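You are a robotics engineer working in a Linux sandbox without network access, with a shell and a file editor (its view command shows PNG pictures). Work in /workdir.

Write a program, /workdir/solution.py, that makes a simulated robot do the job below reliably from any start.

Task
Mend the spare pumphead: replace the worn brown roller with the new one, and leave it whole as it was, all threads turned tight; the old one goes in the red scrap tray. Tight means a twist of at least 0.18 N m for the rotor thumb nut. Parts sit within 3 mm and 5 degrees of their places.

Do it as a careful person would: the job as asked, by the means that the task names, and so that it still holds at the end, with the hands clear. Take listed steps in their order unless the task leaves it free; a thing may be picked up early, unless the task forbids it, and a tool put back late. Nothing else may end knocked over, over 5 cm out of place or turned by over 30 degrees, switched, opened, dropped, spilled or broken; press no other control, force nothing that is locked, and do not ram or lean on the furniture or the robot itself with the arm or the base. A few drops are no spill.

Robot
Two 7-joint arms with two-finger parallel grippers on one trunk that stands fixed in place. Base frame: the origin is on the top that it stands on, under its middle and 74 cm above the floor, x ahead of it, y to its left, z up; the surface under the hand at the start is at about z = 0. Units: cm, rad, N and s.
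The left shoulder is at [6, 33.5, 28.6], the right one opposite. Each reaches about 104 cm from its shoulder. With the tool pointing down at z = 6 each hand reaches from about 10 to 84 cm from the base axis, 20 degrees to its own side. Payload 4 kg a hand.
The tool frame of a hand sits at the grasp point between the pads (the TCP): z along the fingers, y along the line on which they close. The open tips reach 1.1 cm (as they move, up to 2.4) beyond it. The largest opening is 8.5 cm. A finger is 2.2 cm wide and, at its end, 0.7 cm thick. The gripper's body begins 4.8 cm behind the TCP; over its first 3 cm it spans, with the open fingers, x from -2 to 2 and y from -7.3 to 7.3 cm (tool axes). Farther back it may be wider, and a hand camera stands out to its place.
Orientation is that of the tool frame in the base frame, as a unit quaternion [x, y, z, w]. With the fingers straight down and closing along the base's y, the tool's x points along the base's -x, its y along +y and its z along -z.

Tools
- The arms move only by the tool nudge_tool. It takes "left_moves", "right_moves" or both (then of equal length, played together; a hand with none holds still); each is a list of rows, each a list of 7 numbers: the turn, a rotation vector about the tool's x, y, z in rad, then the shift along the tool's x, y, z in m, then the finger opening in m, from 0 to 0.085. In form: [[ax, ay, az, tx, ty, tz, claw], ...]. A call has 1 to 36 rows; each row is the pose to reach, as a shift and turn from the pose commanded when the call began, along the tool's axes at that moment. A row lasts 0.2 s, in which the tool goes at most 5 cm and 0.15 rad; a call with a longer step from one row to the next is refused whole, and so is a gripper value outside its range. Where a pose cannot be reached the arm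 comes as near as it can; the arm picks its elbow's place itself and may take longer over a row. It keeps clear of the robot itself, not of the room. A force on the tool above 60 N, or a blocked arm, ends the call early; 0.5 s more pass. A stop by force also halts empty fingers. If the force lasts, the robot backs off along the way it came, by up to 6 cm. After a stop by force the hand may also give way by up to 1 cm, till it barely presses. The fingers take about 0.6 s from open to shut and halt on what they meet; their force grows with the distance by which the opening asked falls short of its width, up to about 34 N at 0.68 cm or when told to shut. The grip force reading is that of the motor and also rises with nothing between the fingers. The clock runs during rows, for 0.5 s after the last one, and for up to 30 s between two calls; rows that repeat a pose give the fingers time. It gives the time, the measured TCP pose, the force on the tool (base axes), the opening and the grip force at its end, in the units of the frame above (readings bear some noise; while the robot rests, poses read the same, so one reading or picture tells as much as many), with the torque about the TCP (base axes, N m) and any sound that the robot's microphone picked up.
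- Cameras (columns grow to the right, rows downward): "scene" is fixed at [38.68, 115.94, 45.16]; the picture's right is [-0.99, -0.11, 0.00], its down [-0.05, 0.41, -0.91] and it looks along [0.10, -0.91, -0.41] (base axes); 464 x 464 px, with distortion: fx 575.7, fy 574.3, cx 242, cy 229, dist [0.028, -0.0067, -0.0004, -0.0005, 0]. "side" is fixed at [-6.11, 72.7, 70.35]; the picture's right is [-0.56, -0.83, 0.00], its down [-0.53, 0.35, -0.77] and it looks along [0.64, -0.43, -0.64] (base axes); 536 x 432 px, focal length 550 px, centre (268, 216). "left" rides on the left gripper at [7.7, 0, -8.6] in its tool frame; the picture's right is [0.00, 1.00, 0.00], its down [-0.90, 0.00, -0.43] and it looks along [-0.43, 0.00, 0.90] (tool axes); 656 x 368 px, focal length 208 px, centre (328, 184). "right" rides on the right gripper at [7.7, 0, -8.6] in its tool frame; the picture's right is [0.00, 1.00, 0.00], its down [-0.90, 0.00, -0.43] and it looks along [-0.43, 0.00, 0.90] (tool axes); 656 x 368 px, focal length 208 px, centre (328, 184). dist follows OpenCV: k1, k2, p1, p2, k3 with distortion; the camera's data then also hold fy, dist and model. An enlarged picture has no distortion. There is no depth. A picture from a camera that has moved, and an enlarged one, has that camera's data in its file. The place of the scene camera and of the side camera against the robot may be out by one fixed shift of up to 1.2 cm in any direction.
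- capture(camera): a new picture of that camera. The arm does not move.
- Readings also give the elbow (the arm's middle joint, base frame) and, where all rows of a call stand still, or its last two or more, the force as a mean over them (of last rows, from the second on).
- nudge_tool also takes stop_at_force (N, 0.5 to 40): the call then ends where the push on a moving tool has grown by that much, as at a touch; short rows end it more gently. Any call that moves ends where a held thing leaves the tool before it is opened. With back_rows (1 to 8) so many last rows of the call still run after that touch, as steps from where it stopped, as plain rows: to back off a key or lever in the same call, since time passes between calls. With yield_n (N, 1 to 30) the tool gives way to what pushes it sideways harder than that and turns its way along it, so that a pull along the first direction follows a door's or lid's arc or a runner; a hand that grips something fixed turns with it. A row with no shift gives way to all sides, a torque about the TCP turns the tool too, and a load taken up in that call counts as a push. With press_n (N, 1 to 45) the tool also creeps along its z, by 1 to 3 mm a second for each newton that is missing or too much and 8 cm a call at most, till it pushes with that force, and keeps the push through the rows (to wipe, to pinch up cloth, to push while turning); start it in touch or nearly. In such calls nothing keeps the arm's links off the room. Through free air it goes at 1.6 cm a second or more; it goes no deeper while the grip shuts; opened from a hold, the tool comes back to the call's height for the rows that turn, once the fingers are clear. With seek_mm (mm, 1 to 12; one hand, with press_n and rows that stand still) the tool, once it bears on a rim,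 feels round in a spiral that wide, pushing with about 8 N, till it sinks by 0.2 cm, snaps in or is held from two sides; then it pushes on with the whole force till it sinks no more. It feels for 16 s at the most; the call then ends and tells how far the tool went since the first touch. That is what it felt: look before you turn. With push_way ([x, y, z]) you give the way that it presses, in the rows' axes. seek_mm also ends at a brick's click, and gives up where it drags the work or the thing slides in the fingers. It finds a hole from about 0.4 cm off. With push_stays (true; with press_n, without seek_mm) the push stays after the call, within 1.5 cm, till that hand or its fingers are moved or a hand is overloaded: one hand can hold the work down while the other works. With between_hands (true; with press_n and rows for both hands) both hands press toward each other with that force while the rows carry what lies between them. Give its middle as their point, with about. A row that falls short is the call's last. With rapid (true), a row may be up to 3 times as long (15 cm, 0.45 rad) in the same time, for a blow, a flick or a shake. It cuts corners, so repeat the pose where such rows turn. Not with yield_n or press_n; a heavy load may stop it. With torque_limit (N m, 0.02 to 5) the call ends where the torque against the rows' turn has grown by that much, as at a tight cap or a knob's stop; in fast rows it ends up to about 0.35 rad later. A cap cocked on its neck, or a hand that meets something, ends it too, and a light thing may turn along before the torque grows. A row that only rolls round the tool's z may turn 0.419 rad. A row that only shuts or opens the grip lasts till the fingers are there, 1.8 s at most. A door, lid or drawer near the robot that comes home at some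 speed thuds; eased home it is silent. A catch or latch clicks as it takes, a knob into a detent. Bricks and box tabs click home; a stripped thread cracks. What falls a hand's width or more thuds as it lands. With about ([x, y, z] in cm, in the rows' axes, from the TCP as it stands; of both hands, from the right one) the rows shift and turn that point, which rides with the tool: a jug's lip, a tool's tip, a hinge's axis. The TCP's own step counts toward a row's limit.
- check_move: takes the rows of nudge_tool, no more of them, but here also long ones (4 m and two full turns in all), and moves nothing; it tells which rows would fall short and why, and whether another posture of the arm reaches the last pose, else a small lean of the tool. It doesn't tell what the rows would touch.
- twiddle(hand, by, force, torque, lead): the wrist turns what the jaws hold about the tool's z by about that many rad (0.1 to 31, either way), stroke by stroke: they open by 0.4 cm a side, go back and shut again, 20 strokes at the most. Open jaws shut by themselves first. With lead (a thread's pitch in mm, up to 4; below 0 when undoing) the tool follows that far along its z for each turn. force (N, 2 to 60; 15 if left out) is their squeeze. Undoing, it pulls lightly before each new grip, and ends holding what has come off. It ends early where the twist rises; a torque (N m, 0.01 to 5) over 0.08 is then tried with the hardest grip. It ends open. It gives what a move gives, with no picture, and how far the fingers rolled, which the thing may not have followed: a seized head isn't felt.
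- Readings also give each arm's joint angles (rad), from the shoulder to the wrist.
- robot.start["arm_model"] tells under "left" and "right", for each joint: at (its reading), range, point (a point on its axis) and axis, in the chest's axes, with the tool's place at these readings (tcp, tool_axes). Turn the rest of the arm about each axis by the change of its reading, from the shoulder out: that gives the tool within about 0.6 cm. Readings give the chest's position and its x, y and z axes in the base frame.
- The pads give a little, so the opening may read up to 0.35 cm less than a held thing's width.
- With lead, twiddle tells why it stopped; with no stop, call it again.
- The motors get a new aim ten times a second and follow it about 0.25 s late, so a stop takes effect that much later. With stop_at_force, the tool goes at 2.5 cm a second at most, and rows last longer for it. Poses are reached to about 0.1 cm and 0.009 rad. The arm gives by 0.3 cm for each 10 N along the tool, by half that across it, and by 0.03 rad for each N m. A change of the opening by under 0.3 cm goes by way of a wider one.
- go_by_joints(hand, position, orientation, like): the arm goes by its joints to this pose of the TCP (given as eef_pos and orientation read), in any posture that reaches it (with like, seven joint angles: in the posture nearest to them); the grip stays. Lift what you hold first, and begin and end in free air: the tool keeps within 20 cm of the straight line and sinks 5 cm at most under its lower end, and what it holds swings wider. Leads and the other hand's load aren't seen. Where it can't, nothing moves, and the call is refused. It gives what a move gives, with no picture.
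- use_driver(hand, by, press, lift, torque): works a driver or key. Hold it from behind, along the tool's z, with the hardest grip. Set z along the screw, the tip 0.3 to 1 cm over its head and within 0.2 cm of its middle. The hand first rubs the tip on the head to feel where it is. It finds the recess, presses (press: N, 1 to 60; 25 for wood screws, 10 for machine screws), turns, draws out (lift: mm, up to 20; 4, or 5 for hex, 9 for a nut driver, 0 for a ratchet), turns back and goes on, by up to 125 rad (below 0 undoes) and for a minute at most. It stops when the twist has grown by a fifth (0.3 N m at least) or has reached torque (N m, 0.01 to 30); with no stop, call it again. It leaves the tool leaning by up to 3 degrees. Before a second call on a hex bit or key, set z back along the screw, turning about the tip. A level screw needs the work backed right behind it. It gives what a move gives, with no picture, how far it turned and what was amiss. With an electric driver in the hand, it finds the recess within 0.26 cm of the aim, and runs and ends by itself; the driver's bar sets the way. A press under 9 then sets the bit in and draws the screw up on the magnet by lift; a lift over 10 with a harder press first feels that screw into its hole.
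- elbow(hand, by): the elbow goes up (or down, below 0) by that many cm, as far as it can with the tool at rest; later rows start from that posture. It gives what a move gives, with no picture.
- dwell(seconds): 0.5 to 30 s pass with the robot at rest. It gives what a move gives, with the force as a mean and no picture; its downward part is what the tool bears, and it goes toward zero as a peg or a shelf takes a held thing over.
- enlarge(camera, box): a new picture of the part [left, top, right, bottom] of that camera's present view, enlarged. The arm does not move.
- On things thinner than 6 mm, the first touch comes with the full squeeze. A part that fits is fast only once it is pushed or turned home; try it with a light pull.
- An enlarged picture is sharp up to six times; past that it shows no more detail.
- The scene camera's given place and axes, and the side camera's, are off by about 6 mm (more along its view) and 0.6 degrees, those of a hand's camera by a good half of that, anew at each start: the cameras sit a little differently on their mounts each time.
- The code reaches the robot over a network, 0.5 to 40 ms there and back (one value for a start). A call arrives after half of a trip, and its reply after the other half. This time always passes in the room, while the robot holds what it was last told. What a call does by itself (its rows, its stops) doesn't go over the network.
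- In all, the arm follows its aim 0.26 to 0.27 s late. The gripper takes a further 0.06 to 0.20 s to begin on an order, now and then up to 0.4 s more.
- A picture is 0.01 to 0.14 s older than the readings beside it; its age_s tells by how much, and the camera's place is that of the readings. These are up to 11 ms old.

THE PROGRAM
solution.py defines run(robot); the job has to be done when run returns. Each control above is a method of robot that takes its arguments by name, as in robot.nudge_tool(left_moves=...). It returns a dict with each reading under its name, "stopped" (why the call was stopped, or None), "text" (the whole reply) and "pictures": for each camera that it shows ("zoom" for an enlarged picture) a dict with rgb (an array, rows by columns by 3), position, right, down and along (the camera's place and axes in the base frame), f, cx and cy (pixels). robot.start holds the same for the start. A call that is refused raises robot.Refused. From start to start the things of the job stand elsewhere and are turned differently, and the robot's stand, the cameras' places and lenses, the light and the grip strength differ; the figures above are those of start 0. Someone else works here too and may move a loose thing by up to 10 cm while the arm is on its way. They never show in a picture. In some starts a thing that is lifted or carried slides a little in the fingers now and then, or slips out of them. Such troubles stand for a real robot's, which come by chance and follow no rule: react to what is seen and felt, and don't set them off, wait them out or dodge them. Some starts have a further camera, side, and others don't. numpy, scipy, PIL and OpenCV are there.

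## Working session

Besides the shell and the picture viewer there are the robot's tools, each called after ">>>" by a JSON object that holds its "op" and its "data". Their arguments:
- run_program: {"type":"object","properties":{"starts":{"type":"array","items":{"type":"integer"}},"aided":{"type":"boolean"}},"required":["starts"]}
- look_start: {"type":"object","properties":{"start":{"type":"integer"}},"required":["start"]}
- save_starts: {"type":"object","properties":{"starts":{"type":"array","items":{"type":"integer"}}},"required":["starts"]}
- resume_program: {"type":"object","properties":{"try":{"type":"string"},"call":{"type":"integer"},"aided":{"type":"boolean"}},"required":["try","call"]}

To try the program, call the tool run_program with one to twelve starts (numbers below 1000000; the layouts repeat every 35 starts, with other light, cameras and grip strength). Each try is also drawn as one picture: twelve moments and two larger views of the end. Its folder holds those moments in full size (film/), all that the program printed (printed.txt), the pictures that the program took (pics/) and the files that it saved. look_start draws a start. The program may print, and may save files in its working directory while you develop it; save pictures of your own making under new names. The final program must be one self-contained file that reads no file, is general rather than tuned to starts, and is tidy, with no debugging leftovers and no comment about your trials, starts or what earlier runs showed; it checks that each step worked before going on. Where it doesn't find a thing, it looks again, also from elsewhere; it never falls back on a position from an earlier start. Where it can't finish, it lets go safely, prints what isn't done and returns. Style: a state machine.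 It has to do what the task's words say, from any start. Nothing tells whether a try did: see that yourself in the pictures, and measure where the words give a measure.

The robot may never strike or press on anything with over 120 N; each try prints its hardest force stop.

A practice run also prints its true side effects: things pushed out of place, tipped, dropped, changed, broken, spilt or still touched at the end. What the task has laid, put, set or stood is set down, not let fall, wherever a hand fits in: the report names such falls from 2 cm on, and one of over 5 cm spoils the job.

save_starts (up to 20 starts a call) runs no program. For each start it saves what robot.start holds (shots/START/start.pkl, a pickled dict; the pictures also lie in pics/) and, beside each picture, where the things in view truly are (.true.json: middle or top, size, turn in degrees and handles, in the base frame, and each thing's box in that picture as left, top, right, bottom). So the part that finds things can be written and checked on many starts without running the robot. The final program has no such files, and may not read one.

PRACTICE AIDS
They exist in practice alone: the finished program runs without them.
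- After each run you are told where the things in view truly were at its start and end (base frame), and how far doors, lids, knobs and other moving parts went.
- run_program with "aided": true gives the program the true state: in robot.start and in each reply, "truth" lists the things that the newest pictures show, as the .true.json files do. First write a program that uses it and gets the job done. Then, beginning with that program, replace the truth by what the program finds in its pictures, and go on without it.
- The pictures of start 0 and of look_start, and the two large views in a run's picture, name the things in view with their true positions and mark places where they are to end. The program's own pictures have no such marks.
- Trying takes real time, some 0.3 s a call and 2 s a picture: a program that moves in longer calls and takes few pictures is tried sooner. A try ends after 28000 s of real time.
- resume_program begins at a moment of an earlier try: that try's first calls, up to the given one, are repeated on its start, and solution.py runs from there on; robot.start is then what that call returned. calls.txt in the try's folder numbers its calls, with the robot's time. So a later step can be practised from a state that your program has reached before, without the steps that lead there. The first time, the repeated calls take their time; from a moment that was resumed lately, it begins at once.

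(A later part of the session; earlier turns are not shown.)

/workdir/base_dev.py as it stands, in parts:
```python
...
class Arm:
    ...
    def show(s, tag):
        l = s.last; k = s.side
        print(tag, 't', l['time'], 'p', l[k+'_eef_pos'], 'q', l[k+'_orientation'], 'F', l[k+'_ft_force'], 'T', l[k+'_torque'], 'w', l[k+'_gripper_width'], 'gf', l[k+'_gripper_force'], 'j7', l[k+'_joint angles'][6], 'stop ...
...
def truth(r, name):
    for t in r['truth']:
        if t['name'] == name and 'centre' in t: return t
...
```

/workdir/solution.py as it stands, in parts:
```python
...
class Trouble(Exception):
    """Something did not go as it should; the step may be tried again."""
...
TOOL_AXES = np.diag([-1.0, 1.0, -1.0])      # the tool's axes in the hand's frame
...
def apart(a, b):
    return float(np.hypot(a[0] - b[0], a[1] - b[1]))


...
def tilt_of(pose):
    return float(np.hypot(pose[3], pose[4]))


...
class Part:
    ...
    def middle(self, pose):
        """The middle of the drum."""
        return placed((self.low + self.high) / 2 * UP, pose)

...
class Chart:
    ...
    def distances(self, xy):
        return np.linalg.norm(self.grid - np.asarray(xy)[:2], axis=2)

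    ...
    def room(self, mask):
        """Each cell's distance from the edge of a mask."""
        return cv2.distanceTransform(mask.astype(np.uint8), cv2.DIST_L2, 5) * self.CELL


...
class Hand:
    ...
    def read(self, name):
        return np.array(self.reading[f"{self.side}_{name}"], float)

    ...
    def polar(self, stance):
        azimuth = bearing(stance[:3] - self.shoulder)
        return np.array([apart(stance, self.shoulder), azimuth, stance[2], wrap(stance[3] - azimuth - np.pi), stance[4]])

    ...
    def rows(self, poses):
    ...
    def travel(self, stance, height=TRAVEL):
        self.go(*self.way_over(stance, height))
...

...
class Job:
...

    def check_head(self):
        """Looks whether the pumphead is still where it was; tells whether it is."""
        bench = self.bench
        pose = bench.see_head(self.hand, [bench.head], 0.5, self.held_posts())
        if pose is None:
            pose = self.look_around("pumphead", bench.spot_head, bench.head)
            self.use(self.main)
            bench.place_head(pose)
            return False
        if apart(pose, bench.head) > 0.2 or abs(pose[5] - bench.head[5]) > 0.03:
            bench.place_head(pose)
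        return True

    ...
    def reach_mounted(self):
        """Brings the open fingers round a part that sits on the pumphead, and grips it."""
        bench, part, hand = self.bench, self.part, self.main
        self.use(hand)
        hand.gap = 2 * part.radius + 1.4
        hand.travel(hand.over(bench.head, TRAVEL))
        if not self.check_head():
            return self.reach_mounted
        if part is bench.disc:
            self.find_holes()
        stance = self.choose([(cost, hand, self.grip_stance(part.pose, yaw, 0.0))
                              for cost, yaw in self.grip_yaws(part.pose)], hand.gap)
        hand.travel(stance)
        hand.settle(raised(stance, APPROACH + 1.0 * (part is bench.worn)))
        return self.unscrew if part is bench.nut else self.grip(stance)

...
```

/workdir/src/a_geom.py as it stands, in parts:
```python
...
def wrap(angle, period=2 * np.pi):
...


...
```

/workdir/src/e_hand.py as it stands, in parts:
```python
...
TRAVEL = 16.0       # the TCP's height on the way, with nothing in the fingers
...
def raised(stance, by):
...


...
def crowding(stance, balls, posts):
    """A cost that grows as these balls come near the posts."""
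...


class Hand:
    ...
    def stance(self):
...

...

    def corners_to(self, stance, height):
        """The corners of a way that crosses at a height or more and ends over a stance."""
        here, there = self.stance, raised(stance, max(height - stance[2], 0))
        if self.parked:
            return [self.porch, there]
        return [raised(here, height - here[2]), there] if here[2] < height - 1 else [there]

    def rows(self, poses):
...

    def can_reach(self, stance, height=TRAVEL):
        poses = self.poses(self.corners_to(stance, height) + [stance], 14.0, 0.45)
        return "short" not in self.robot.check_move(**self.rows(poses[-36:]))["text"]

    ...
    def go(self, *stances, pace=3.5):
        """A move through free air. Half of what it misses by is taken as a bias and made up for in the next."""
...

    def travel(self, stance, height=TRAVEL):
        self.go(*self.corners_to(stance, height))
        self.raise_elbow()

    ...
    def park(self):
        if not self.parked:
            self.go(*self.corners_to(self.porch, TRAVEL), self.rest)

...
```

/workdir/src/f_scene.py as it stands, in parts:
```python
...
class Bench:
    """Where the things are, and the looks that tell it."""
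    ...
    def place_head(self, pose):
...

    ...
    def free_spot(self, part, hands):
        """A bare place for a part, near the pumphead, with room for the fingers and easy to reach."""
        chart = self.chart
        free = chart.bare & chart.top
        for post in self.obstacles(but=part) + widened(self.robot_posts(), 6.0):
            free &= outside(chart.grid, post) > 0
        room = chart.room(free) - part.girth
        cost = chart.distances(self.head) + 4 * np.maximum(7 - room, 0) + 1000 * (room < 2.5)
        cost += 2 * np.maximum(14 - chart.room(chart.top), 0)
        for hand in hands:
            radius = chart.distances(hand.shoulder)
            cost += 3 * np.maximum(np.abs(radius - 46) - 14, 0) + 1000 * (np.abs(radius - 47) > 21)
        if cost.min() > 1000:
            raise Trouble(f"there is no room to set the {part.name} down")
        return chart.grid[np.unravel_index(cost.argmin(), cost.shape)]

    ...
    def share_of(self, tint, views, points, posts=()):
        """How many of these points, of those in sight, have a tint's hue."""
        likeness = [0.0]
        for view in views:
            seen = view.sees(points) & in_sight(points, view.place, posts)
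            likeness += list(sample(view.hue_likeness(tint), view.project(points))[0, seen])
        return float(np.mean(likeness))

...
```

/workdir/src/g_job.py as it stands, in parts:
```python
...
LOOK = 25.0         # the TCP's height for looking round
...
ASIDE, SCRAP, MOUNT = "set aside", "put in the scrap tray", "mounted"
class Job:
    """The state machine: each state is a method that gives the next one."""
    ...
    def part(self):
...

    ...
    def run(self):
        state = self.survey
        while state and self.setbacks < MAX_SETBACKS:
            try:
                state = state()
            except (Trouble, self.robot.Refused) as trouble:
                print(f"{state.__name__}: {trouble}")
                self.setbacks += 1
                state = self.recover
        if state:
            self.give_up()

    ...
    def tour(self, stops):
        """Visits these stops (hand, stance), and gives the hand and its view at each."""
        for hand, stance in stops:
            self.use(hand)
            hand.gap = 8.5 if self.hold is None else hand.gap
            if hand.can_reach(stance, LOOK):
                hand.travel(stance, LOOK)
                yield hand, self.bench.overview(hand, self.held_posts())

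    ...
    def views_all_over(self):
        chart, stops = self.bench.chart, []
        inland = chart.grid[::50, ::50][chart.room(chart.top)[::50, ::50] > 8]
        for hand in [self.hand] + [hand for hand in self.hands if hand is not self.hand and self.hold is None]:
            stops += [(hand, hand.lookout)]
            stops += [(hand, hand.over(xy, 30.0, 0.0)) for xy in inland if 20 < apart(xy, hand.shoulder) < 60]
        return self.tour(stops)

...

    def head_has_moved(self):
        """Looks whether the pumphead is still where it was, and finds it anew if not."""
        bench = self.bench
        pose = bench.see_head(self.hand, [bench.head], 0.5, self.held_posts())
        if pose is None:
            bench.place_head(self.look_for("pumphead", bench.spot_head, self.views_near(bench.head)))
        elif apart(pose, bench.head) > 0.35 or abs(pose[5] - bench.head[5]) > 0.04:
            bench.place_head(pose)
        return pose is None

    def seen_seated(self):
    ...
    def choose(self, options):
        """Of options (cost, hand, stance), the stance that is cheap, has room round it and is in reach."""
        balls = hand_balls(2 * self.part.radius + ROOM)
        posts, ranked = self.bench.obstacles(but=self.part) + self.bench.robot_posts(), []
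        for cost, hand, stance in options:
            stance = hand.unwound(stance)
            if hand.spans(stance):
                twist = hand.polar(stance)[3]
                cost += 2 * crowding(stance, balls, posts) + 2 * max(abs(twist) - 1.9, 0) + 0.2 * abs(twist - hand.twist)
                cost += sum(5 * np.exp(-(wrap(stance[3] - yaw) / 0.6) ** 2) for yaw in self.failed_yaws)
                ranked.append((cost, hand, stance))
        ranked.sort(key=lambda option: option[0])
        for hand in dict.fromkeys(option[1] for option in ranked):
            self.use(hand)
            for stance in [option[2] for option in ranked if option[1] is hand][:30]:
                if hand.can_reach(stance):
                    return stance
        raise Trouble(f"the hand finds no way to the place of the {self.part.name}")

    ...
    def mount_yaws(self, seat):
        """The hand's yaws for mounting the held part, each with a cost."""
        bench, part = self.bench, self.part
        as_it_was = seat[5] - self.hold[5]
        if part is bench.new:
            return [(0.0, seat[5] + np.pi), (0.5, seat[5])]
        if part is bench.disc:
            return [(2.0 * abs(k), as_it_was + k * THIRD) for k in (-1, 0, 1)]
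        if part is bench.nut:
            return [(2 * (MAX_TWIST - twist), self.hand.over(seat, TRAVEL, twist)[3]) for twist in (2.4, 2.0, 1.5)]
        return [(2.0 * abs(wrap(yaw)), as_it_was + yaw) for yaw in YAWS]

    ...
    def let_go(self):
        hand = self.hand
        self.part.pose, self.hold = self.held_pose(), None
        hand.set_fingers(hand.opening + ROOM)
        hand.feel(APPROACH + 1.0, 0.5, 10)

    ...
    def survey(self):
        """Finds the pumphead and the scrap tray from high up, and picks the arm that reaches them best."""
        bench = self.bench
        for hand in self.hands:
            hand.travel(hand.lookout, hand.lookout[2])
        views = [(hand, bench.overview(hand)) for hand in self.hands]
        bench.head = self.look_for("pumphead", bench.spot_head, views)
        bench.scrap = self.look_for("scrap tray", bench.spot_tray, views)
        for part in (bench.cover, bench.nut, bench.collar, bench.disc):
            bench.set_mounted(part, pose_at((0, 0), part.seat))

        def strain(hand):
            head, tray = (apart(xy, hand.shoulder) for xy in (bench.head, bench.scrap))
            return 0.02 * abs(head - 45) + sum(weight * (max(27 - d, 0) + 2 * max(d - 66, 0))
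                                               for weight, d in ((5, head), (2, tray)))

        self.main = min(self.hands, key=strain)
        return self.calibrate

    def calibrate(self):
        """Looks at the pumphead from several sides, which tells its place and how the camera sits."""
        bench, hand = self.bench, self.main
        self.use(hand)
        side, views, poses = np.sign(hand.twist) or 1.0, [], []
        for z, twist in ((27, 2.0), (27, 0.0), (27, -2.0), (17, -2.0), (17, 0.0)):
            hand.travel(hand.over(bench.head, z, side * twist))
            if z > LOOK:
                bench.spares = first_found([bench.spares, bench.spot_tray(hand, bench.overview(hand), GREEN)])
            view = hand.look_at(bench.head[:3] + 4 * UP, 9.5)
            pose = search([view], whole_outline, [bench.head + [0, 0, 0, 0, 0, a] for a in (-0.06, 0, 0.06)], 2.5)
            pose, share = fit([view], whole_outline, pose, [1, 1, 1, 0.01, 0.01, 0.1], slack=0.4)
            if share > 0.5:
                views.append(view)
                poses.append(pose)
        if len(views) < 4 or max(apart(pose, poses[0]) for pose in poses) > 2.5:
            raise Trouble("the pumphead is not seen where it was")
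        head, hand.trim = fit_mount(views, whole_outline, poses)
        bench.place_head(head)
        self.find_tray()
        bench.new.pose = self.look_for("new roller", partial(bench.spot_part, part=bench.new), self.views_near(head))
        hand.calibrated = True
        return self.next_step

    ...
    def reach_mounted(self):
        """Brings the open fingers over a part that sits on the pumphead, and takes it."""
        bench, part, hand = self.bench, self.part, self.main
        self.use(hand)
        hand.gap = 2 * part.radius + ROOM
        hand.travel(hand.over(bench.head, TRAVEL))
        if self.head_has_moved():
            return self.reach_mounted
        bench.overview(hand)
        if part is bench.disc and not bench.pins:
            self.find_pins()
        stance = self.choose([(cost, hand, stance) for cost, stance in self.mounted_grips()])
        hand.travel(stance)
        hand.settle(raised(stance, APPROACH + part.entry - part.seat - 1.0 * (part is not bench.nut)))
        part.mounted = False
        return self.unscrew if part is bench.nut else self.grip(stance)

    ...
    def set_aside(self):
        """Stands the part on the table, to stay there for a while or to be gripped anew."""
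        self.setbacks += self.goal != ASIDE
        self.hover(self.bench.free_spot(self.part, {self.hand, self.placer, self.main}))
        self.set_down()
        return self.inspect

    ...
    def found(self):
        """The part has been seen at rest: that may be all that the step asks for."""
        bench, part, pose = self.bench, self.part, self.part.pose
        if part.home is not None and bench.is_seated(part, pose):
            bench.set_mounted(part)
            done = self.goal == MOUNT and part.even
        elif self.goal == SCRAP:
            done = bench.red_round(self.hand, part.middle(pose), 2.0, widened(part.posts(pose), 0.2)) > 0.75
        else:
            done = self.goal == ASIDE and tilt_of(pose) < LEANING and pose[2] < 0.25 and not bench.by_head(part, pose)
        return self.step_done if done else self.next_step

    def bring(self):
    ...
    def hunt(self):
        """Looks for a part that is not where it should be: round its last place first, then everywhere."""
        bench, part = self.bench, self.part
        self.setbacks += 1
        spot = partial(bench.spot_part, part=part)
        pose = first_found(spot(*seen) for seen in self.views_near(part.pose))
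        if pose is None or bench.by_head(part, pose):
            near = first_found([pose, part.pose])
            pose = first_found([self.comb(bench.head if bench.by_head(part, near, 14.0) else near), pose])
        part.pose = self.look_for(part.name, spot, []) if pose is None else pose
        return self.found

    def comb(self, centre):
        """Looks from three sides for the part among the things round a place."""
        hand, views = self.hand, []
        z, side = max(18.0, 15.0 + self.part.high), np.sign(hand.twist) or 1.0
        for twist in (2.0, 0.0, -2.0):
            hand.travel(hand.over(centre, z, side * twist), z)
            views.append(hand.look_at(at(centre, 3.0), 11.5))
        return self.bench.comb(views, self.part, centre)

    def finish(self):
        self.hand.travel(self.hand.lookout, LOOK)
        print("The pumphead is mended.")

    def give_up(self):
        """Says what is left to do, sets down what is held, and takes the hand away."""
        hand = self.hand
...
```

```bash
cd /workdir && python - <<'E'
def sub(f,a,b):
    s=open(f).read(); assert s.count(a)>=1,(f,a); open(f,'w').write(s.replace(a,b))
g='src/g_job.py'; f='src/f_scene.py'
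sub(f,'[0, seen]','[seen]')
sub(f,'''        free = chart.bare & chart.top
''','''        free = chart.bare & chart.top & (chart.distances(self.head) > 8.0)
''')
sub(g,'APPROACH + part.entry - part.seat - 1.0 * (part is not bench.nut)','APPROACH + 1.0')
sub(g,'''    def head_has_moved(self):
        """Looks whether the pumphead is still where it was, and finds it anew if not."""
''','''    def check_head(self):
        """Looks whether the pumphead is still where it was, and finds it anew if not."""
''')
sub(g,'''        elif apart(pose, bench.head) > 0.35 or abs(pose[5] - bench.head[5]) > 0.04:
            bench.place_head(pose)
        return pose is None
''','''            raise Trouble("the pumphead was not seen in its place")
        if apart(pose, bench.head) > 0.35 or abs(pose[5] - bench.head[5]) > 0.04:
            bench.place_head(pose)
''')
sub(g,'''        if self.head_has_moved():
            return self.reach_mounted
''','''        self.check_head()
''')
sub(g,'''        if self.head_has_moved():
            return self.bring
''','''        self.check_head()
''')
sub(g,'''        self.setbacks += self.goal != ASIDE
''','')
sub(g,'''        self.setbacks += 1
        spot = partial''','''        spot = partial''')
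sub(g,'''        return self.step_done if done else self.next_step
''','''        self.setbacks += not done
        return self.step_done if done else self.next_step
''')
sub(g,'''[chart.room(chart.top)[::50, ::50] > 8]''','''[(chart.room(chart.top)[::50, ::50] > 12) & (chart.grid[::50, ::50, 0] > 15)]''')
sub(g,'''        self.hand.travel(self.hand.lookout, LOOK)
        print("The pumphead is mended.")
''','''        print("The pumphead is mended.")
        with suppress(Trouble, self.robot.Refused):
            self.hand.travel(self.hand.lookout, LOOK)
''')
E
cat > src/z_dev.py <<'E'


# ======== development wrapper (not part of the final program)
import pickle as _pickle, time as _time, traceback as _tb
_DRILL = __DRILL__      # chance of an injected drop near the head, per carry
class _Rec:
    def __init__(s, robot):
        s.r, s.Refused, s.start, s.f, s.n, s.now, s.truth = robot, robot.Refused, robot.start, open('log.pkl', 'wb'), 0, 0.0, {}
        s.rng = np.random.default_rng(int(abs(sum(robot.start['left_joint angles'])) * 1000) + __SEED__); s.drop = None; s.dropped = {}
        s.save('start', {}, robot.start)
    def save(s, name, kw, r):
        q = dict(r)
        if 'pictures' in q: q['pictures'] = {k: dict(p, rgb=cv2.imencode('.png', np.asarray(p['rgb']))[1]) for k, p in q['pictures'].items()}
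        _pickle.dump((name, kw, q), s.f); s.f.flush(); s.now = r.get('time', s.now); s.n += 1
        for t in r.get('truth') or []:
            if 'centre' in t: s.truth[t['name']] = t
    def inject(s, kw):
        job = s.job; hand = job.hand; key = hand.side + '_moves'; rows = kw[key]
        pts = [hand.aim[0] + hand.aim[1] @ TOOL_AXES @ np.array(r[3:6]) * 100 for r in rows]
        d = np.array([apart(p, job.bench.head) for p in pts])
        ks = [k for k in range(1, len(rows)) if (d[k] - s.drop) * (d[k - 1] - s.drop) <= 0]
        if not ks: return None
        k = max(ks[0] - 1, 0); s.drop = None; w = min(hand.opening + 1.2, 8.5) / 100
        new = rows[:k] + [rows[min(j, len(rows) - 1)][:6] + [w] for j in range(k, k + 4)]
        new += [new[-1][:6] + [w]] * 2 + [new[-1][:6] + [0.0]] * 4
        r = dict(s.r.nudge_tool(**{key: new})); r['stopped'] = 'DRILL: the held thing left the tool'
        return r
    def __getattr__(s, name):
        def call(**kw):
            try: r = (name == 'nudge_tool' and s.drop is not None and s.inject(kw)) or getattr(s.r, name)(**kw)
            except s.Refused as e:
                s.save(name, kw, {'refused': str(e)}); raise
            s.save(name, kw, r)
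            if name in ('twiddle', 'elbow') or (name == 'nudge_tool' and (r['stopped'] or 'press_n' in kw or r.get('heard'))):
                side = kw.get('hand') or ('left' if 'left_moves' in kw else 'right')
                _note(' ', name, {k: v for k, v in kw.items() if 'moves' not in k and k not in ('hand', 'push_way')}, r[side + '_eef_pos'], 'F', r[side + '_ft_force'], 'w', r[side + '_gripper_width'], 'j7', r[side + '_joint angles'][6], r.get('fingers rolled', ''), r.get('heard', ''), (r['stopped'] or '').replace('the force on the tool changed by as much as was asked', 'touch').split('; the commanded')[0][:170])
            return r
        return call
_REC = []
_NAMES = {'cover': 'clear rotor cover', 'thumb nut': 'rotor thumb nut', 'collar': 'brass collar', 'disc': 'rotor disc', 'worn roller': 'worn brown roller', 'new roller': 'new roller'}
def _fmt(x):
    if isinstance(x, np.ndarray): return np.array2string(x, precision=2, suppress_small=True, max_line_width=200)
    if isinstance(x, (float, np.floating)): return f'{x:.2f}'
    if isinstance(x, tuple): return ' '.join(map(_fmt, x))
    return str(x)
def _note(*a):
    with open('notes.txt', 'a') as f: print(f'{_REC[0].n:4d} {_REC[0].now:6.1f}', *map(_fmt, a), file=f)
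def _true(part):
    t = _REC[0].truth.get(_NAMES[part.name])
    return ('true', t['centre'], 'tilt', t.get('tilt')) if t else ''
def _trace(cls, name, show):
    f = getattr(cls, name)
    def g(self, *a, **k):
        r = f(self, *a, **k); show(self, a, r); return r
    g.__name__ = name; setattr(cls, name, g)
def _state(name):
    f = getattr(Job, name)
    def g(self):
        _note('==', name, self.part.name if self.steps else '', self.hand.side, *((self.part.middle(self.part.pose), 'tilt', np.degrees(tilt_of(self.part.pose)), _true(self.part)) if name == 'found' else ()))
        try: return f(self)
        except Exception as e:
            _note('!!', repr(e)[:300]); raise
    g.__name__ = name; setattr(Job, name, g)
for _n in 'survey calibrate find_worn reach_mounted reach_loose unscrew lift set_aside scrap inspect found bring push_home start_thread tighten hunt recover finish give_up'.split():
    _state(_n)
_glide = Job.glide
def _glide_drill(self, stance):
    rec = _REC[0]; key = len(self.steps)
    if rec.dropped.get(key, 0) < 1 and rec.rng.random() < _DRILL:
        rec.drop = rec.rng.uniform(0.8, 9.5); rec.dropped[key] = 1; _note('   drill at', rec.drop)
    try: _glide(self, stance)
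    finally: rec.drop = None
Job.glide = _glide_drill
_comb = Bench.comb
def _comb_saved(self, views, part, centre):
    rec = _REC[0]; t0 = _time.process_time()
    state = dict(n=rec.n, part=part.name, centre=centre, head=self.head, pins=self.pins, scrap=self.scrap, spares=self.spares, parts=[(p.pose, p.mounted, p.home) for p in self.parts],
                 views=[{k: v for k, v in vars(view).items() if k not in ('slopes', 'level', 'hues', 'brightness')} | {'png': cv2.imencode('.png', np.clip(np.exp(view.level) - 11.5, 0, 255).astype(np.uint8))[1]} for view in views], truth=rec.truth.get(_NAMES[part.name]))
    _pickle.dump(state, open(f'comb_{rec.n}.pkl', 'wb'))
    rec.quiet = True; r = _comb(self, views, part, centre); rec.quiet = False
    _note('   comb', part.name, r, 'mid', None if r is None else part.middle(r), _true(part), 'cpu', _time.process_time() - t0)
    return r
Bench.comb = _comb_saved
_trace(Bench, 'judge', lambda s, a, r: vars(_REC[0]).get('quiet') or _note('   judge', a[1].name, r))
_trace(Bench, 'see_head', lambda s, a, r: _note('   head', r if r is None or s.head is None else r - s.head))
_trace(Bench, 'place_head', lambda s, a, r: _note('   place_head', s.head, [np.round(h.trim, 3).tolist() for h in s.hands if h.trim.any()]))
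_trace(Bench, 'spot_tray', lambda s, a, r: _note('   tray', r))
_trace(Bench, 'red_round', lambda s, a, r: _note('   red', r))
_trace(Job, 'choose', lambda s, a, r: _note('   choose', s.hand.side, r, 'polar', s.hand.polar(r)[[0, 3]], 'of', len(a[0])))
_trace(Job, 'check_hold', lambda s, a, r: _note('   hold', s.hold, 'w', s.hand.opening))
_trace(Job, 'seen_seated', lambda s, a, r: _note('   seated', r))
def run(robot):
    t0 = _time.time(); rec = _Rec(robot); _REC.append(rec)
    try:
        rec.job = job = Job(rec)
        if __NUTLESS__: job.steps = job.steps[:-2]
        job.run()
    except Exception: _note(_tb.format_exc()); _tb.print_exc()
    print('real', round(_time.time() - t0), 'cpu', round(_time.process_time()))
E
cat > mk.sh <<'E'
#!/bin/bash
# mk.sh dev [drill chance] [seed] [nutless] | final
cd /workdir
if [ "$1" = final ]; then cat src/[a-h]_*.py > solution.py; else cat src/[a-h]_*.py src/z_dev.py | sed "s/__DRILL__/${2:-0}/; s/__SEED__/${3:-0}/; s/__NUTLESS__/${4:-0}/" > solution.py; fi
python -m py_compile solution.py && wc -l solution.py; python -m pyflakes solution.py 2>/dev/null
E
./mk.sh dev; awk 'length>120' src/[a-g]*.py
```

```text
1676 solution.py
                cost += 2 * crowding(stance, balls, posts) + 2 * max(abs(twist) - 1.9, 0) + 0.2 * abs(twist - hand.twist)
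```

>>> {"op": "run_program", "data": {"starts": [20,8,4], "aided": true}}

```text
start 20: the program ran to its end; ended at 660 s after 253 calls; force stops 0; side effects: none; picture: runs/014_start20/film.png
truly, at the start (base frame, cm): spare pumphead middle [21.7, 2.8, 4.2], turned 78.0 degrees; new roller middle [20.6, 26.4, 1.2], turned -89.0 degrees; white roller middle [21.1, 4.8, 4.7], turned 78.0 degrees; white roller middle [20.3, 1.2, 4.7], turned 78.0 degrees; rotor disc middle [21.7, 2.8, 6.3], turned 78.0 degrees; brass collar middle [21.7, 2.8, 7.2], turned 78.0 degrees; rotor thumb nut middle [21.7, 2.8, 8.6], turned 78.0 degrees; clear rotor cover middle [21.7, 2.8, 7.6], turned 78.0 degrees; worn brown roller middle [23.8, 2.3, 4.7], turned 78.0 degrees; red scrap tray top [26.9, -28.9, 0.4], turned 117.0 degrees; green spares tray middle [30.8, 19.6, 0.6], turned 91.0 degrees; red scrap tray middle [26.9, -28.9, 1.4], turned 117.0 degrees
truly, at the end (base frame, cm): spare pumphead middle [21.8, 2.8, 4.2], turned 78.0 degrees; new roller middle [23.8, 2.3, 4.7], turned -116.0 degrees; white roller middle [21.1, 4.8, 4.7], turned 78.0 degrees; white roller middle [20.3, 1.2, 4.7], turned 78.0 degrees; rotor disc middle [21.7, 2.8, 6.3], turned 78.0 degrees; brass collar middle [21.8, 2.8, 7.2], turned 79.0 degrees; rotor thumb nut middle [21.8, 2.8, 8.6], turned 130.0 degrees; clear rotor cover middle [21.8, 2.8, 7.6], turned 78.0 degrees; worn brown roller middle [26.8, -28.9, 1.6], turned 63.0 degrees; red scrap tray top [26.9, -28.9, 0.4], turned 117.0 degrees
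cover: set aside
thumb nut: set aside
collar: set aside
disc: set aside
worn roller: put in the scrap tray
new roller: mounted
disc: mounted
collar: mounted
thumb nut: mounted
cover: mounted
The pumphead is mended.
real 898 cpu 17

start 8: the program ran to its end; ended at 14 s after 14 calls; force stops 0; side effects: none; picture: runs/014_start8/film.png
truly, at the start (base frame, cm): spare pumphead middle [44.2, -34.9, 4.2], turned 123.0 degrees; new roller middle [45.2, -8.9, 1.2], turned -162.0 degrees; white roller middle [42.3, -33.9, 4.7], turned 123.0 degrees; white roller middle [44.3, -37.0, 4.7], turned 123.0 degrees; rotor disc middle [44.2, -34.9, 6.3], turned 123.0 degrees; brass collar middle [44.2, -34.9, 7.2], turned 123.0 degrees; rotor thumb nut middle [44.2, -34.9, 8.6], turned 123.0 degrees; clear rotor cover middle [44.2, -34.9, 7.6], turned 123.0 degrees; worn brown roller middle [45.9, -33.8, 4.7], turned 123.0 degrees; red scrap tray top [60.4, -49.2, 0.4], turned 150.0 degrees; green spares tray middle [37.1, -19.2, 0.6], turned 125.0 degrees; red scrap tray middle [60.4, -49.2, 1.4], turned 150.0 degrees
truly, at the end (base frame, cm): spare pumphead middle [44.2, -34.9, 4.2], turned 123.0 degrees; new roller middle [45.2, -8.9, 1.2], turned -162.0 degrees; white roller middle [42.3, -33.9, 4.7], turned 123.0 degrees; white roller middle [44.3, -37.0, 4.7], turned 123.0 degrees; rotor disc middle [44.2, -34.9, 6.3], turned 123.0 degrees; brass collar middle [44.2, -34.9, 7.2], turned 123.0 degrees; rotor thumb nut middle [44.2, -34.9, 8.6], turned 123.0 degrees; clear rotor cover middle [44.2, -34.9, 7.6], turned 123.0 degrees; worn brown roller middle [45.9, -33.8, 4.7], turned 123.0 degrees; red scrap tray top [60.4, -49.2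, 0.4], turned 150.0 degrees; red scrap tray middle [60.4, -49.2, 1.4], turned 150.0 degrees
survey: the left hand did not get to its place (it fell short)
survey: the left hand did not get to its place (it fell short)
survey: the left hand did not get to its place (it fell short)
survey: the left hand did not get to its place (it fell short)
survey: the left hand did not get to its place (it fell short)
survey: the left hand did not get to its place (it fell short)
survey: the left hand did not get to its place (it fell short)
survey: the left hand did not get to its place (it fell short)
survey: the left hand did not get to its place (it fell short)
survey: the left hand did not get to its place (it fell short)
survey: the left hand did not get to its place (it fell short)
survey: the left hand did not get to its place (it fell short)
Not done: the cover is not set aside.
Not done: the thumb nut is not set aside.
Not done: the collar is not set aside.
Not done: the disc is not set aside.
Not done: the worn roller is not put in the scrap tray.
Not done: the new roller is not mounted.
Not done: the disc is not mounted.
Not done: the collar is not mounted.
Not done: the thumb nut is not mounted.
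Not done: the cover is not mounted.
real 11 cpu 1

start 4: the program ran to its end; ended at 646 s after 242 calls; force stops 0; side effects: none; picture: runs/014_start4/film.png
truly, at the start (base frame, cm): spare pumphead middle [40.1, -40.2, 4.2], turned 70.0 degrees; new roller middle [42.2, -3.2, 1.2], turned -8.0 degrees; white roller middle [39.8, -38.2, 4.7], turned 70.0 degrees; white roller middle [38.5, -41.6, 4.7], turned 70.0 degrees; rotor disc middle [40.1, -40.2, 6.3], turned 70.0 degrees; brass collar middle [40.1, -40.2, 7.2], turned 70.0 degrees; rotor thumb nut middle [40.1, -40.2, 8.6], turned 70.0 degrees; clear rotor cover middle [40.1, -40.2, 7.6], turned 70.0 degrees; worn brown roller middle [42.1, -40.9, 4.7], turned 70.0 degrees; red scrap tray top [65.2, -47.8, 0.4], turned 156.0 degrees; red scrap tray middle [65.2, -47.8, 1.4], turned 156.0 degrees; green spares tray middle [28.6, -17.7, 0.6], turned 108.0 degrees
truly, at the end (base frame, cm): spare pumphead middle [40.1, -40.3, 4.2], turned 70.0 degrees; new roller middle [42.1, -41.0, 4.7], turned -58.0 degrees; white roller middle [39.7, -38.3, 4.7], turned 70.0 degrees; white roller middle [38.5, -41.7, 4.7], turned 70.0 degrees; rotor disc middle [40.1, -40.4, 6.3], turned 70.0 degrees; brass collar middle [40.1, -40.3, 7.2], turned 100.0 degrees; rotor thumb nut middle [40.1, -40.3, 8.6], turned 152.0 degrees; clear rotor cover middle [40.1, -40.3, 7.6], turned 70.0 degrees; worn brown roller middle [65.0, -47.9, 1.6], turned 71.0 degrees; red scrap tray top [65.2, -47.8, 0.4], turned 156.0 degrees
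survey: the left hand did not get to its place (it fell short)
cover: set aside
thumb nut: set aside
collar: set aside
disc: set aside
worn roller: put in the scrap tray
new roller: mounted
disc: mounted
collar: mounted
thumb nut: mounted
cover: mounted
The pumphead is mended.
real 848 cpu 16
```

```bash
cd /workdir && cut -c1-170 runs/014_start4/notes.txt | grep -v "== \(lift\|inspect\|push_home\|set_aside\)" | sed -n 1,150p
```

```text
   1    0.0 == survey cover left
   2    2.0 !! Trouble('the left hand did not get to its place (it fell short)')
   2    2.0 == recover cover left
   2    2.0 == survey cover left
   7    8.1    head [ 40.05 -40.75   0.23   0.     0.    -0.34]
   7    8.1    tray [ 64.79 -48.82]
   7    8.1 == calibrate cover left
  11   20.5    tray [ 28.23 -17.52]
  14   24.8    tray [ 30.55 -17.5 ]
  17   29.2    tray None
  22   35.2    place_head [ 40.15 -40.35   0.     0.     0.    -0.34] [[-0.031, 0.119, 0.723, 0.008, -0.001, -0.0]]
  25   38.5    tray [ 64.97 -47.8 ]
  29   41.1    judge new roller [42.29 -3.28 -0.07  0.    0.    0.  ] 0.96
  29   41.1    judge new roller [42.2  -2.1   1.3   1.7   0.15  0.  ] 0.70
  29   41.1 == reach_mounted cover right
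  31   43.9    head [-0.06  0.03  0.    0.    0.    0.  ]
  33   43.9    choose right [ 40.15 -40.35  12.7    3.06   0.  ] polar [34.93  0.13] of 24
  39   51.9   nudge_tool {'stop_at_force': 20} [40.11, -40.28, 14.79] F [-0.1, 0.0, -0.3] w 2.83 j7 0.21  pop 
  40   51.9    choose right [ 36.47 -59.48   9.89   2.54   0.  ] polar [40.37  0.11] of 24
  43   59.2   nudge_tool {'stop_at_force': 3} [36.49, -59.45, 9.69] F [-1.3, 0.7, 0.7] w 2.83 j7 0.37   stopped in row 12 (right hand): touch
  46   62.9    judge cover [ 36.55 -59.51  -0.01   0.     0.    -0.87] 0.74
  46   62.9    judge cover [ 42.39 -62.66   4.73  -0.81  -1.41  -0.87] 0.23
  46   62.9 == found cover right [ 36.55 -59.51   8.  ] tilt 0.00 true [36.5, -59.4, 4.6] tilt 0
  46   62.9 == reach_mounted thumb nut right
  48   65.5    head [-0.05  0.04  0.    0.    0.   -0.  ]
  50   65.5    choose right [ 40.15 -40.35  10.5    3.06   0.  ] polar [34.93  0.13] of 24
  52   67.4 == unscrew thumb nut right
  55  135.2   twiddle {'by': -31, 'lead': -1.0, 'force': 25, 'torque': 0.6} [40.11, -40.24, 10.77] F [-0.4, 0.8, 0.5] w 3.91 j7 3.00 -14.49  
  58  206.8   twiddle {'by': -31, 'lead': -1.0, 'force': 25, 'torque': 0.6} [40.15, -40.2, 11.01] F [0.5, 0.0, 0.3] w 3.80 j7 2.99 -14.49  
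  61  260.1   twiddle {'by': -31, 'lead': -1.0, 'force': 25, 'torque': 0.6} [40.2, -40.2, 11.61] F [-0.4, 0.0, -0.2] w 2.57 j7 3.02 -11.52  it has come off its thread and
  63  261.2    choose right [ 43.05 -24.62   2.9    5.13  -0.  ] polar [37.99  1.77] of 24
  65  266.7   elbow {'by': 15} [42.85, -24.59, 5.98] F [0.3, 0.7, 1.3] w 2.57 j7 1.38   
  67  270.8   nudge_tool {'stop_at_force': 3} [42.9, -24.61, 2.72] F [-0.2, 0.1, 0.8] w 2.57 j7 1.33   stopped in row 10 (right hand): touch
  70  274.3    judge thumb nut [ 42.96 -24.69   0.     0.     0.    -1.83] 0.88
  70  274.3    judge thumb nut [ 42.95 -24.66   1.7    3.14   0.    -1.83] 0.53
  70  274.3    judge thumb nut [ 42.68 -23.62   1.22   1.53   0.39  -1.83] 0.55
  70  274.3 == found thumb nut right [ 42.96 -24.69   1.2 ] tilt 0.00 true [42.9, -24.6, 0.9] tilt 0
  70  274.3 == reach_mounted collar right
  72  276.9    head [-0.02  0.02  0.    0.    0.    0.  ]
  74  276.9    choose right [ 40.15 -40.35   9.25   4.63   0.  ] polar [34.93  1.7 ] of 24
  82  286.2    choose right [ 51.51 -29.03   2.85   4.89  -0.  ] polar [45.68  1.67] of 24
  85  292.7   nudge_tool {'stop_at_force': 3} [51.5, -28.91, 2.68] F [0.7, -0.6, 0.4] w 2.11 j7 1.34   stopped in row 10 (right hand): touch
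  88  296.1    judge collar [ 51.5  -28.88   0.01   0.     0.    -0.09] 0.97
  88  296.1    judge collar [ 51.1  -28.09   1.1    1.43   0.8   -0.09] 0.59
  88  296.1 == found collar right [ 51.5  -28.88   0.6 ] tilt 0.00 true [51.5, -28.8, 0.6] tilt 0
  88  296.1 == reach_mounted disc right
  90  298.6    head [-0.04 -0.03  0.    0.    0.   -0.01]
  92  298.6    judge disc [ 40.19 -40.33   6.03   0.     0.    -0.34] 0.91
  93  298.6    choose right [ 40.15 -40.35   8.1    3.85   0.  ] polar [34.93  0.92] of 6
  99  308.7    choose right [ 50.07 -55.97   2.23   3.59   0.  ] polar [49.69  0.93] of 24
 102  315.6   nudge_tool {'stop_at_force': 3} [50.06, -55.96, 2.12] F [-1.2, 0.4, 0.9] w 5.57 j7 0.87   stopped in row 11 (right hand): touch
 105  319.4    judge disc [ 50.2  -56.07   0.02   0.     0.    -0.6 ] 0.97
 105  319.4 == found disc right [ 50.2  -56.07   0.3 ] tilt 0.00 true [50.1, -56.0, 0.3] tilt 0
 105  319.4 == find_worn worn roller right
 107  322.0 == reach_mounted worn roller right
 109  323.3    head [-0.05 -0.02  0.    0.    0.   -0.  ]
 111  323.3    choose right [ 42.13 -41.05   7.     2.8    0.  ] polar [37.01 -0.12] of 2
 116  333.5 == scrap worn roller right
 117  333.5    choose right [ 65.05 -47.82   3.77   2.8   -0.  ] polar [60.88 -0.09] of 24
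 119  336.4    red 0.95
 121  340.9   nudge_tool {'stop_at_force': 3} [65.1, -47.94, 3.97] F [-1.0, 0.1, 0.8] w 1.97 j7 -0.05   stopped in row 11 (right hand): touch
 124  344.6    judge worn roller [ 64.99 -47.92   0.4    0.     0.    -0.34] 0.98
 124  344.6    judge worn roller [ 64.   -47.44   1.39   0.7    1.25  -0.34] 0.59
 124  344.6 == found worn roller right [ 64.99 -47.92   1.6 ] tilt 0.00 true [65.0, -47.9, 1.6] tilt 0
 125  344.6    red 0.96
 125  344.6 == reach_loose new roller right
 126  344.6    choose right [42.29 -3.28  3.5   3.67  0.  ] polar [46.9  -0.16] of 432
 128  349.9    judge new roller [42.25 -3.28  0.    0.    0.    0.  ] 0.98
 131  352.7    judge new roller [42.23 -3.28  0.01  0.    0.    0.  ] 0.99
 135  358.1 == bring new roller right
 136  358.1    choose right [ 42.1  -41.04   7.05   2.8   -0.  ] polar [36.98 -0.12] of 2
 138  362.6    head [-0.11  0.05  0.    0.    0.    0.  ]
 139  362.6    judge new roller [-0.05  0.04 -3.54  0.    0.    2.61] 0.96
 139  362.6    judge new roller [-0.07  0.04 -3.55  0.    0.03  2.61] 0.96
 139  362.6    hold [-0.05  0.04 -3.54  0.    0.    2.61] w 1.96
 145  374.6   nudge_tool {'stop_at_force': 3} [42.1, -40.93, 7.05] F [-1.1, -0.1, 0.3] w 1.96 j7 -0.08   stopped in row 32 (right hand): touch
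 148  378.3    judge new roller [ 42.21 -41.     3.59   0.     0.    -0.34] 0.92
 148  378.3    seated True
 148  378.3 == reach_loose disc right
 149  378.3    choose right [ 50.2  -56.07   2.1    2.54   0.  ] polar [49.86 -0.12] of 12
 151  380.5    judge disc [ 50.17 -56.09   0.01   0.     0.    -0.6 ] 0.96
 154  383.6    judge disc [ 50.19 -56.06   0.02   0.     0.    -0.6 ] 0.96
 158  389.7 == bring disc right
 159  389.7    choose right [ 40.08 -40.32   8.12   2.8    0.  ] polar [34.86 -0.13] of 3
 161  392.2    head [ 0.08  0.01  0.    0.    0.   -0.  ]
 162  392.2    judge disc [ 0.02  0.03 -2.11  0.   -0.   -3.14] 0.97
 162  392.2    judge disc [ 0.07  0.03 -2.18  0.   -0.02 -3.14] 0.98
 162  392.2    hold [ 0.02  0.03 -2.11  0.   -0.   -3.14] w 5.55
 166  398.3   nudge_tool {'stop_at_force': 3} [40.14, -40.35, 9.69] F [0.2, 0.2, 1.0] w 5.55 j7 -0.07   stopped in row 14 (right hand): touch
 167  401.8   nudge_tool {'press_n': 8, 'seek_mm': 3} [40.18, -40.32, 8.09] F [0.2, -0.3, 0.6] w 5.55 j7 -0.07   stopped in row 4 (right hand): it sank and bears again, o
 170  405.5    judge disc [ 40.2  -40.39   6.01   0.     0.    -0.34] 0.92
 170  405.5    seated True
 170  405.5 == reach_loose collar right
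 171  405.5    choose right [ 51.5  -28.88   2.65   3.06   0.  ] polar [45.69 -0.18] of 416
 173  407.8    judge collar [ 51.51 -28.86   0.     0.     0.    -0.09] 0.96
 175  409.8    judge collar [ 51.49 -28.85   0.     0.     0.    -0.09] 0.97
 179  415.1 == bring collar right
 180  415.1    choose right [ 40.13 -40.35   9.3    3.32   0.  ] polar [34.92  0.39] of 24
 182  417.5    head [-0.04 -0.05  0.    0.    0.   -0.  ]
 183  417.5    judge collar [ 0.04  0.03 -2.71  0.    0.   -3.14] 0.99
 183  417.5    judge collar [ 0.05  0.02 -2.74  0.    0.03 -3.14] 0.99
 183  417.5    hold [ 0.04  0.03 -2.71  0.    0.   -3.14] w 2.20
 187  423.6   nudge_tool {'stop_at_force': 3} [40.15, -40.34, 10.27] F [0.0, 1.4, -0.5] w 2.20 j7 0.34   stopped in row 15 (right hand): touch
 188  428.4   nudge_tool {'press_n': 8, 'seek_mm': 3} [40.11, -40.19, 9.27] F [-0.1, -0.5, 1.2] w 2.20 j7 0.31   stopped in row 4 (right hand): it sank and bears again, o
 191  431.9    judge collar [ 40.13 -40.27   6.59   0.     0.    -0.34] 0.91
 191  431.9    seated True
 191  431.9 == reach_loose thumb nut right
 192  431.9    choose right [ 42.96 -24.69   2.7    3.67   0.  ] polar [37.88  0.31] of 418
 194  434.1    judge thumb nut [ 42.96 -24.69  -0.     0.     0.    -1.83] 0.93
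 198  437.6    judge thumb nut [ 42.96 -24.68   0.     0.     0.    -1.83] 0.88
 202  442.7 == bring thumb nut right
 203  442.7    choose right [ 40.14 -40.3   10.53   4.93   0.  ] polar [34.91  2.  ] of 3
 205  445.5    head [-0.07 -0.09  0.    0.    0.   -0.  ]
 206  445.5    judge thumb nut [ 0.06  0.01 -2.72  0.   -0.    0.79] 0.85
 206  445.5    judge thumb nut [-0.    0.   -2.63  0.   -0.01  0.79] 0.98
 206  445.5    hold [-0.    0.   -2.63  0.   -0.01  0.79] w 2.61
 209  448.1 == start_thread thumb nut right
 210  449.9   nudge_tool {'stop_at_force': 3} [40.09, -40.35, 11.18] F [0.9, 0.2, 1.2] w 2.61 j7 1.56   stopped in row 6 (right hand): touch
 211  457.6   nudge_tool {'press_n': 4, 'torque_limit': 0.15} [40.11, -40.3, 10.92] F [1.2, 2.5, 5.5] w 2.61 j7 -2.02   
 212  459.0   nudge_tool {'stop_at_force': 4} [40.11, -40.3, 10.92] F [2.5, -0.8, 0.4] w 2.61 j7 -2.02   stopped in row 4 (right hand): touch
 213  460.1 == tighten thumb nut right
 217  534.4   twiddle {'by': 31, 'lead': 1.0, 'force': 25, 'torque': 0.26} [40.11, -40.32, 10.54] F [-0.1, 0.2, 0.7] w 3.83 j7 -3.06 17.80  
 220  616.2   twiddle {'by': 31, 'lead': 1.0, 'force': 25, 'torque': 0.26} [40.08, -40.32, 10.39] F [0.1, 0.6, 0.2] w 3.83 j7 -0.91 15.78  the twist at the wrist rose to 
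 222  618.5    judge thumb nut [ 40.13 -40.49   7.9    0.     0.    -0.34] 0.99
 222  618.5    seated True
 222  618.5 == reach_loose cover right
 223  618.5    choose right [ 36.55 -59.51   9.7    1.22   0.  ] polar [40.44 -1.2 ] of 432
 225  621.0    judge cover [ 36.49 -59.56  -0.01   0.     0.    -0.87] 0.83
 227  622.1    judge cover [ 36.57 -59.5   -0.02   0.     0.    -0.87] 0.84
 231  627.3 == bring cover right
 232  627.3    choose right [ 40.14 -40.29  12.78   1.75  -0.  ] polar [34.91 -1.18] of 24
 234  629.9    head [-0.08 -0.07  0.    0.    0.   -0.  ]
 235  629.9    judge cover [-0.02  0.05 -9.8   0.    0.   -2.09] 0.73
 235  629.9    judge cover [-0.02  0.05 -9.84  0.    0.01 -2.09] 0.78
 235  629.9    hold [-0.02  0.05 -9.8   0.    0.   -2.09] w 2.73
 239  638.0   nudge_tool {'stop_at_force': 3} [40.11, -40.29, 12.79] F [-3.4, -0.9, -1.7] w 2.73 j7 -0.87  snap stopped in row 14 (right hand): touch
 242  641.8    judge cover [ 40.16 -40.36   2.87   0.     0.    -0.34] 0.72
 242  641.8    seated True
 242  641.8 == finish  right
```

View /workdir/runs/014_start20/film.png

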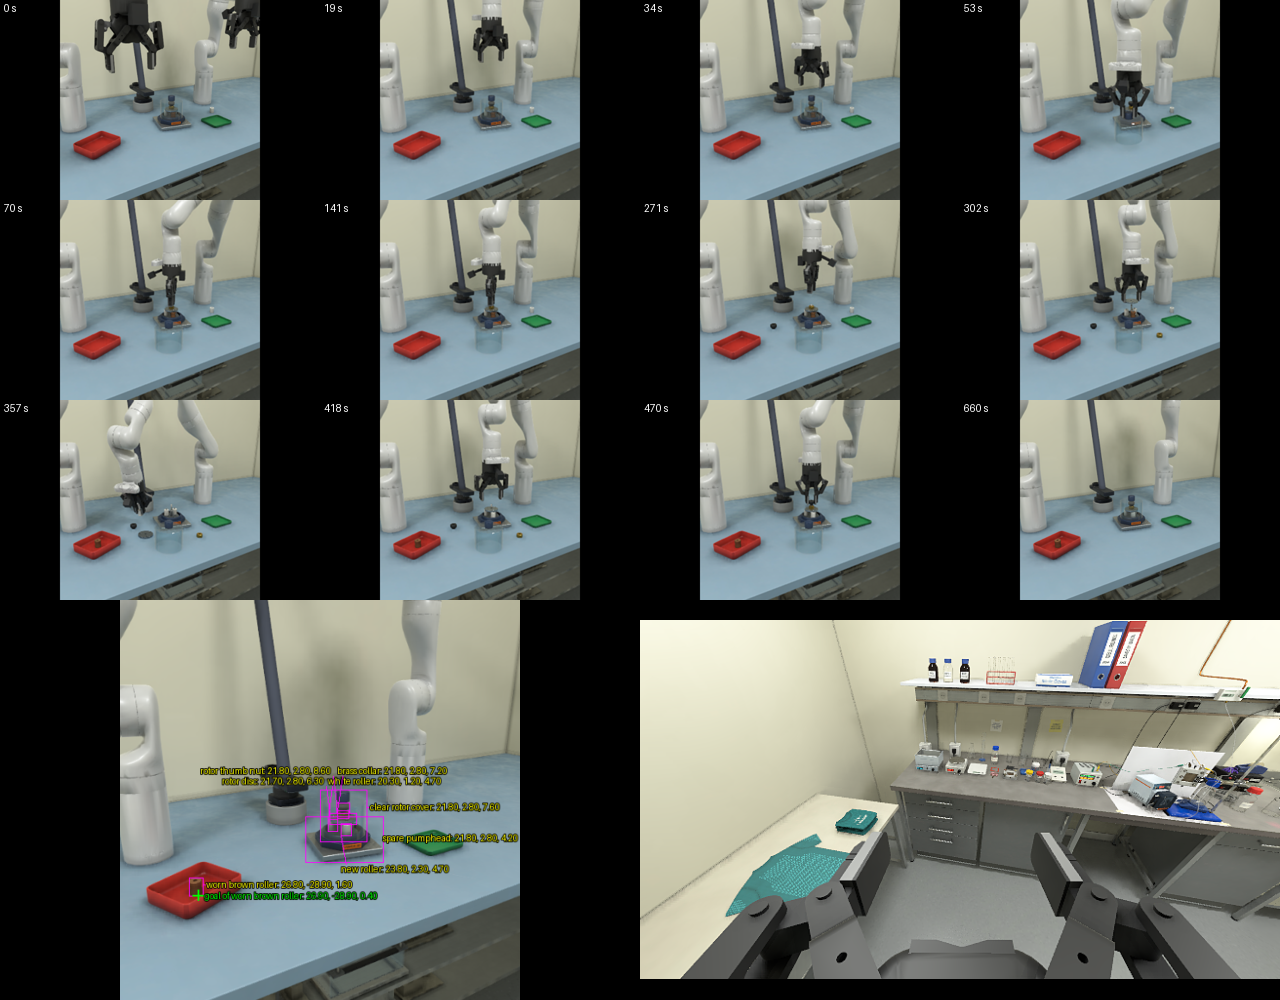

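```bash
cd /workdir && python - <<'E'
def sub(f,a,b):
    s=open(f).read(); assert s.count(a)>=1,(f,a); open(f,'w').write(s.replace(a,b))
g='src/g_job.py'; e='src/e_hand.py'
sub(e,'''    def corners_to(self, stance, height):
        """The corners of a way that crosses at a height or more and ends over a stance."""
        here, there = self.stance, raised(stance, max(height - stance[2], 0))
        if self.parked:
            return [self.porch, there]
        return [raised(here, height - here[2]), there] if here[2] < height - 1 else [there]
''','''    def corners_to(self, stance):
        """The corners of a way that crosses over all things and ends over a stance."""
        here, there = self.stance, raised(stance, max(TRAVEL - stance[2], 0))
        if self.parked:
            return [self.porch, there]
        return [raised(here, TRAVEL - here[2]), there] if here[2] < TRAVEL - 1 else [there]
''')
sub(e,'''    def can_reach(self, stance, height=TRAVEL):
        poses = self.poses(self.corners_to(stance, height) + [stance], 14.0, 0.45)''','''    def can_reach(self, stance):
        poses = self.poses(self.corners_to(stance) + [stance], 14.0, 0.45)''')
sub(e,'''    def travel(self, stance, height=TRAVEL):
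        self.go(*self.corners_to(stance, height))''','''    def travel(self, stance):
        self.go(*self.corners_to(stance))''')
sub(e,'self.corners_to(self.porch, TRAVEL)','self.corners_to(self.porch)')
sub(g,'can_reach(stance, LOOK)','can_reach(stance)'); sub(g,'travel(stance, LOOK)','travel(stance)')
sub(g,'hand.travel(hand.lookout, hand.lookout[2])','hand.travel(hand.lookout)')
sub(g,'side * twist), z)','side * twist))'); sub(g,'.lookout, LOOK)','.lookout)')
sub(g,'''                cost += 2 * crowding(stance, balls, posts) + 2 * max(abs(twist) - 1.9, 0) + 0.2 * abs(twist - hand.twist)
''','''                cost += 2 * max(abs(twist) - 1.9, 0) + 0.2 * abs(twist - hand.twist) + crowding(stance, balls, posts)
''')
sub(g,'(2.0 * abs(k), as_it_was','(4.0 * abs(k), as_it_was'); sub(g,'(2.0 * abs(wrap(yaw)), as','(6.0 * abs(wrap(yaw)), as')
E
./mk.sh dev 0.8 0
```

```text
1676 solution.py
```

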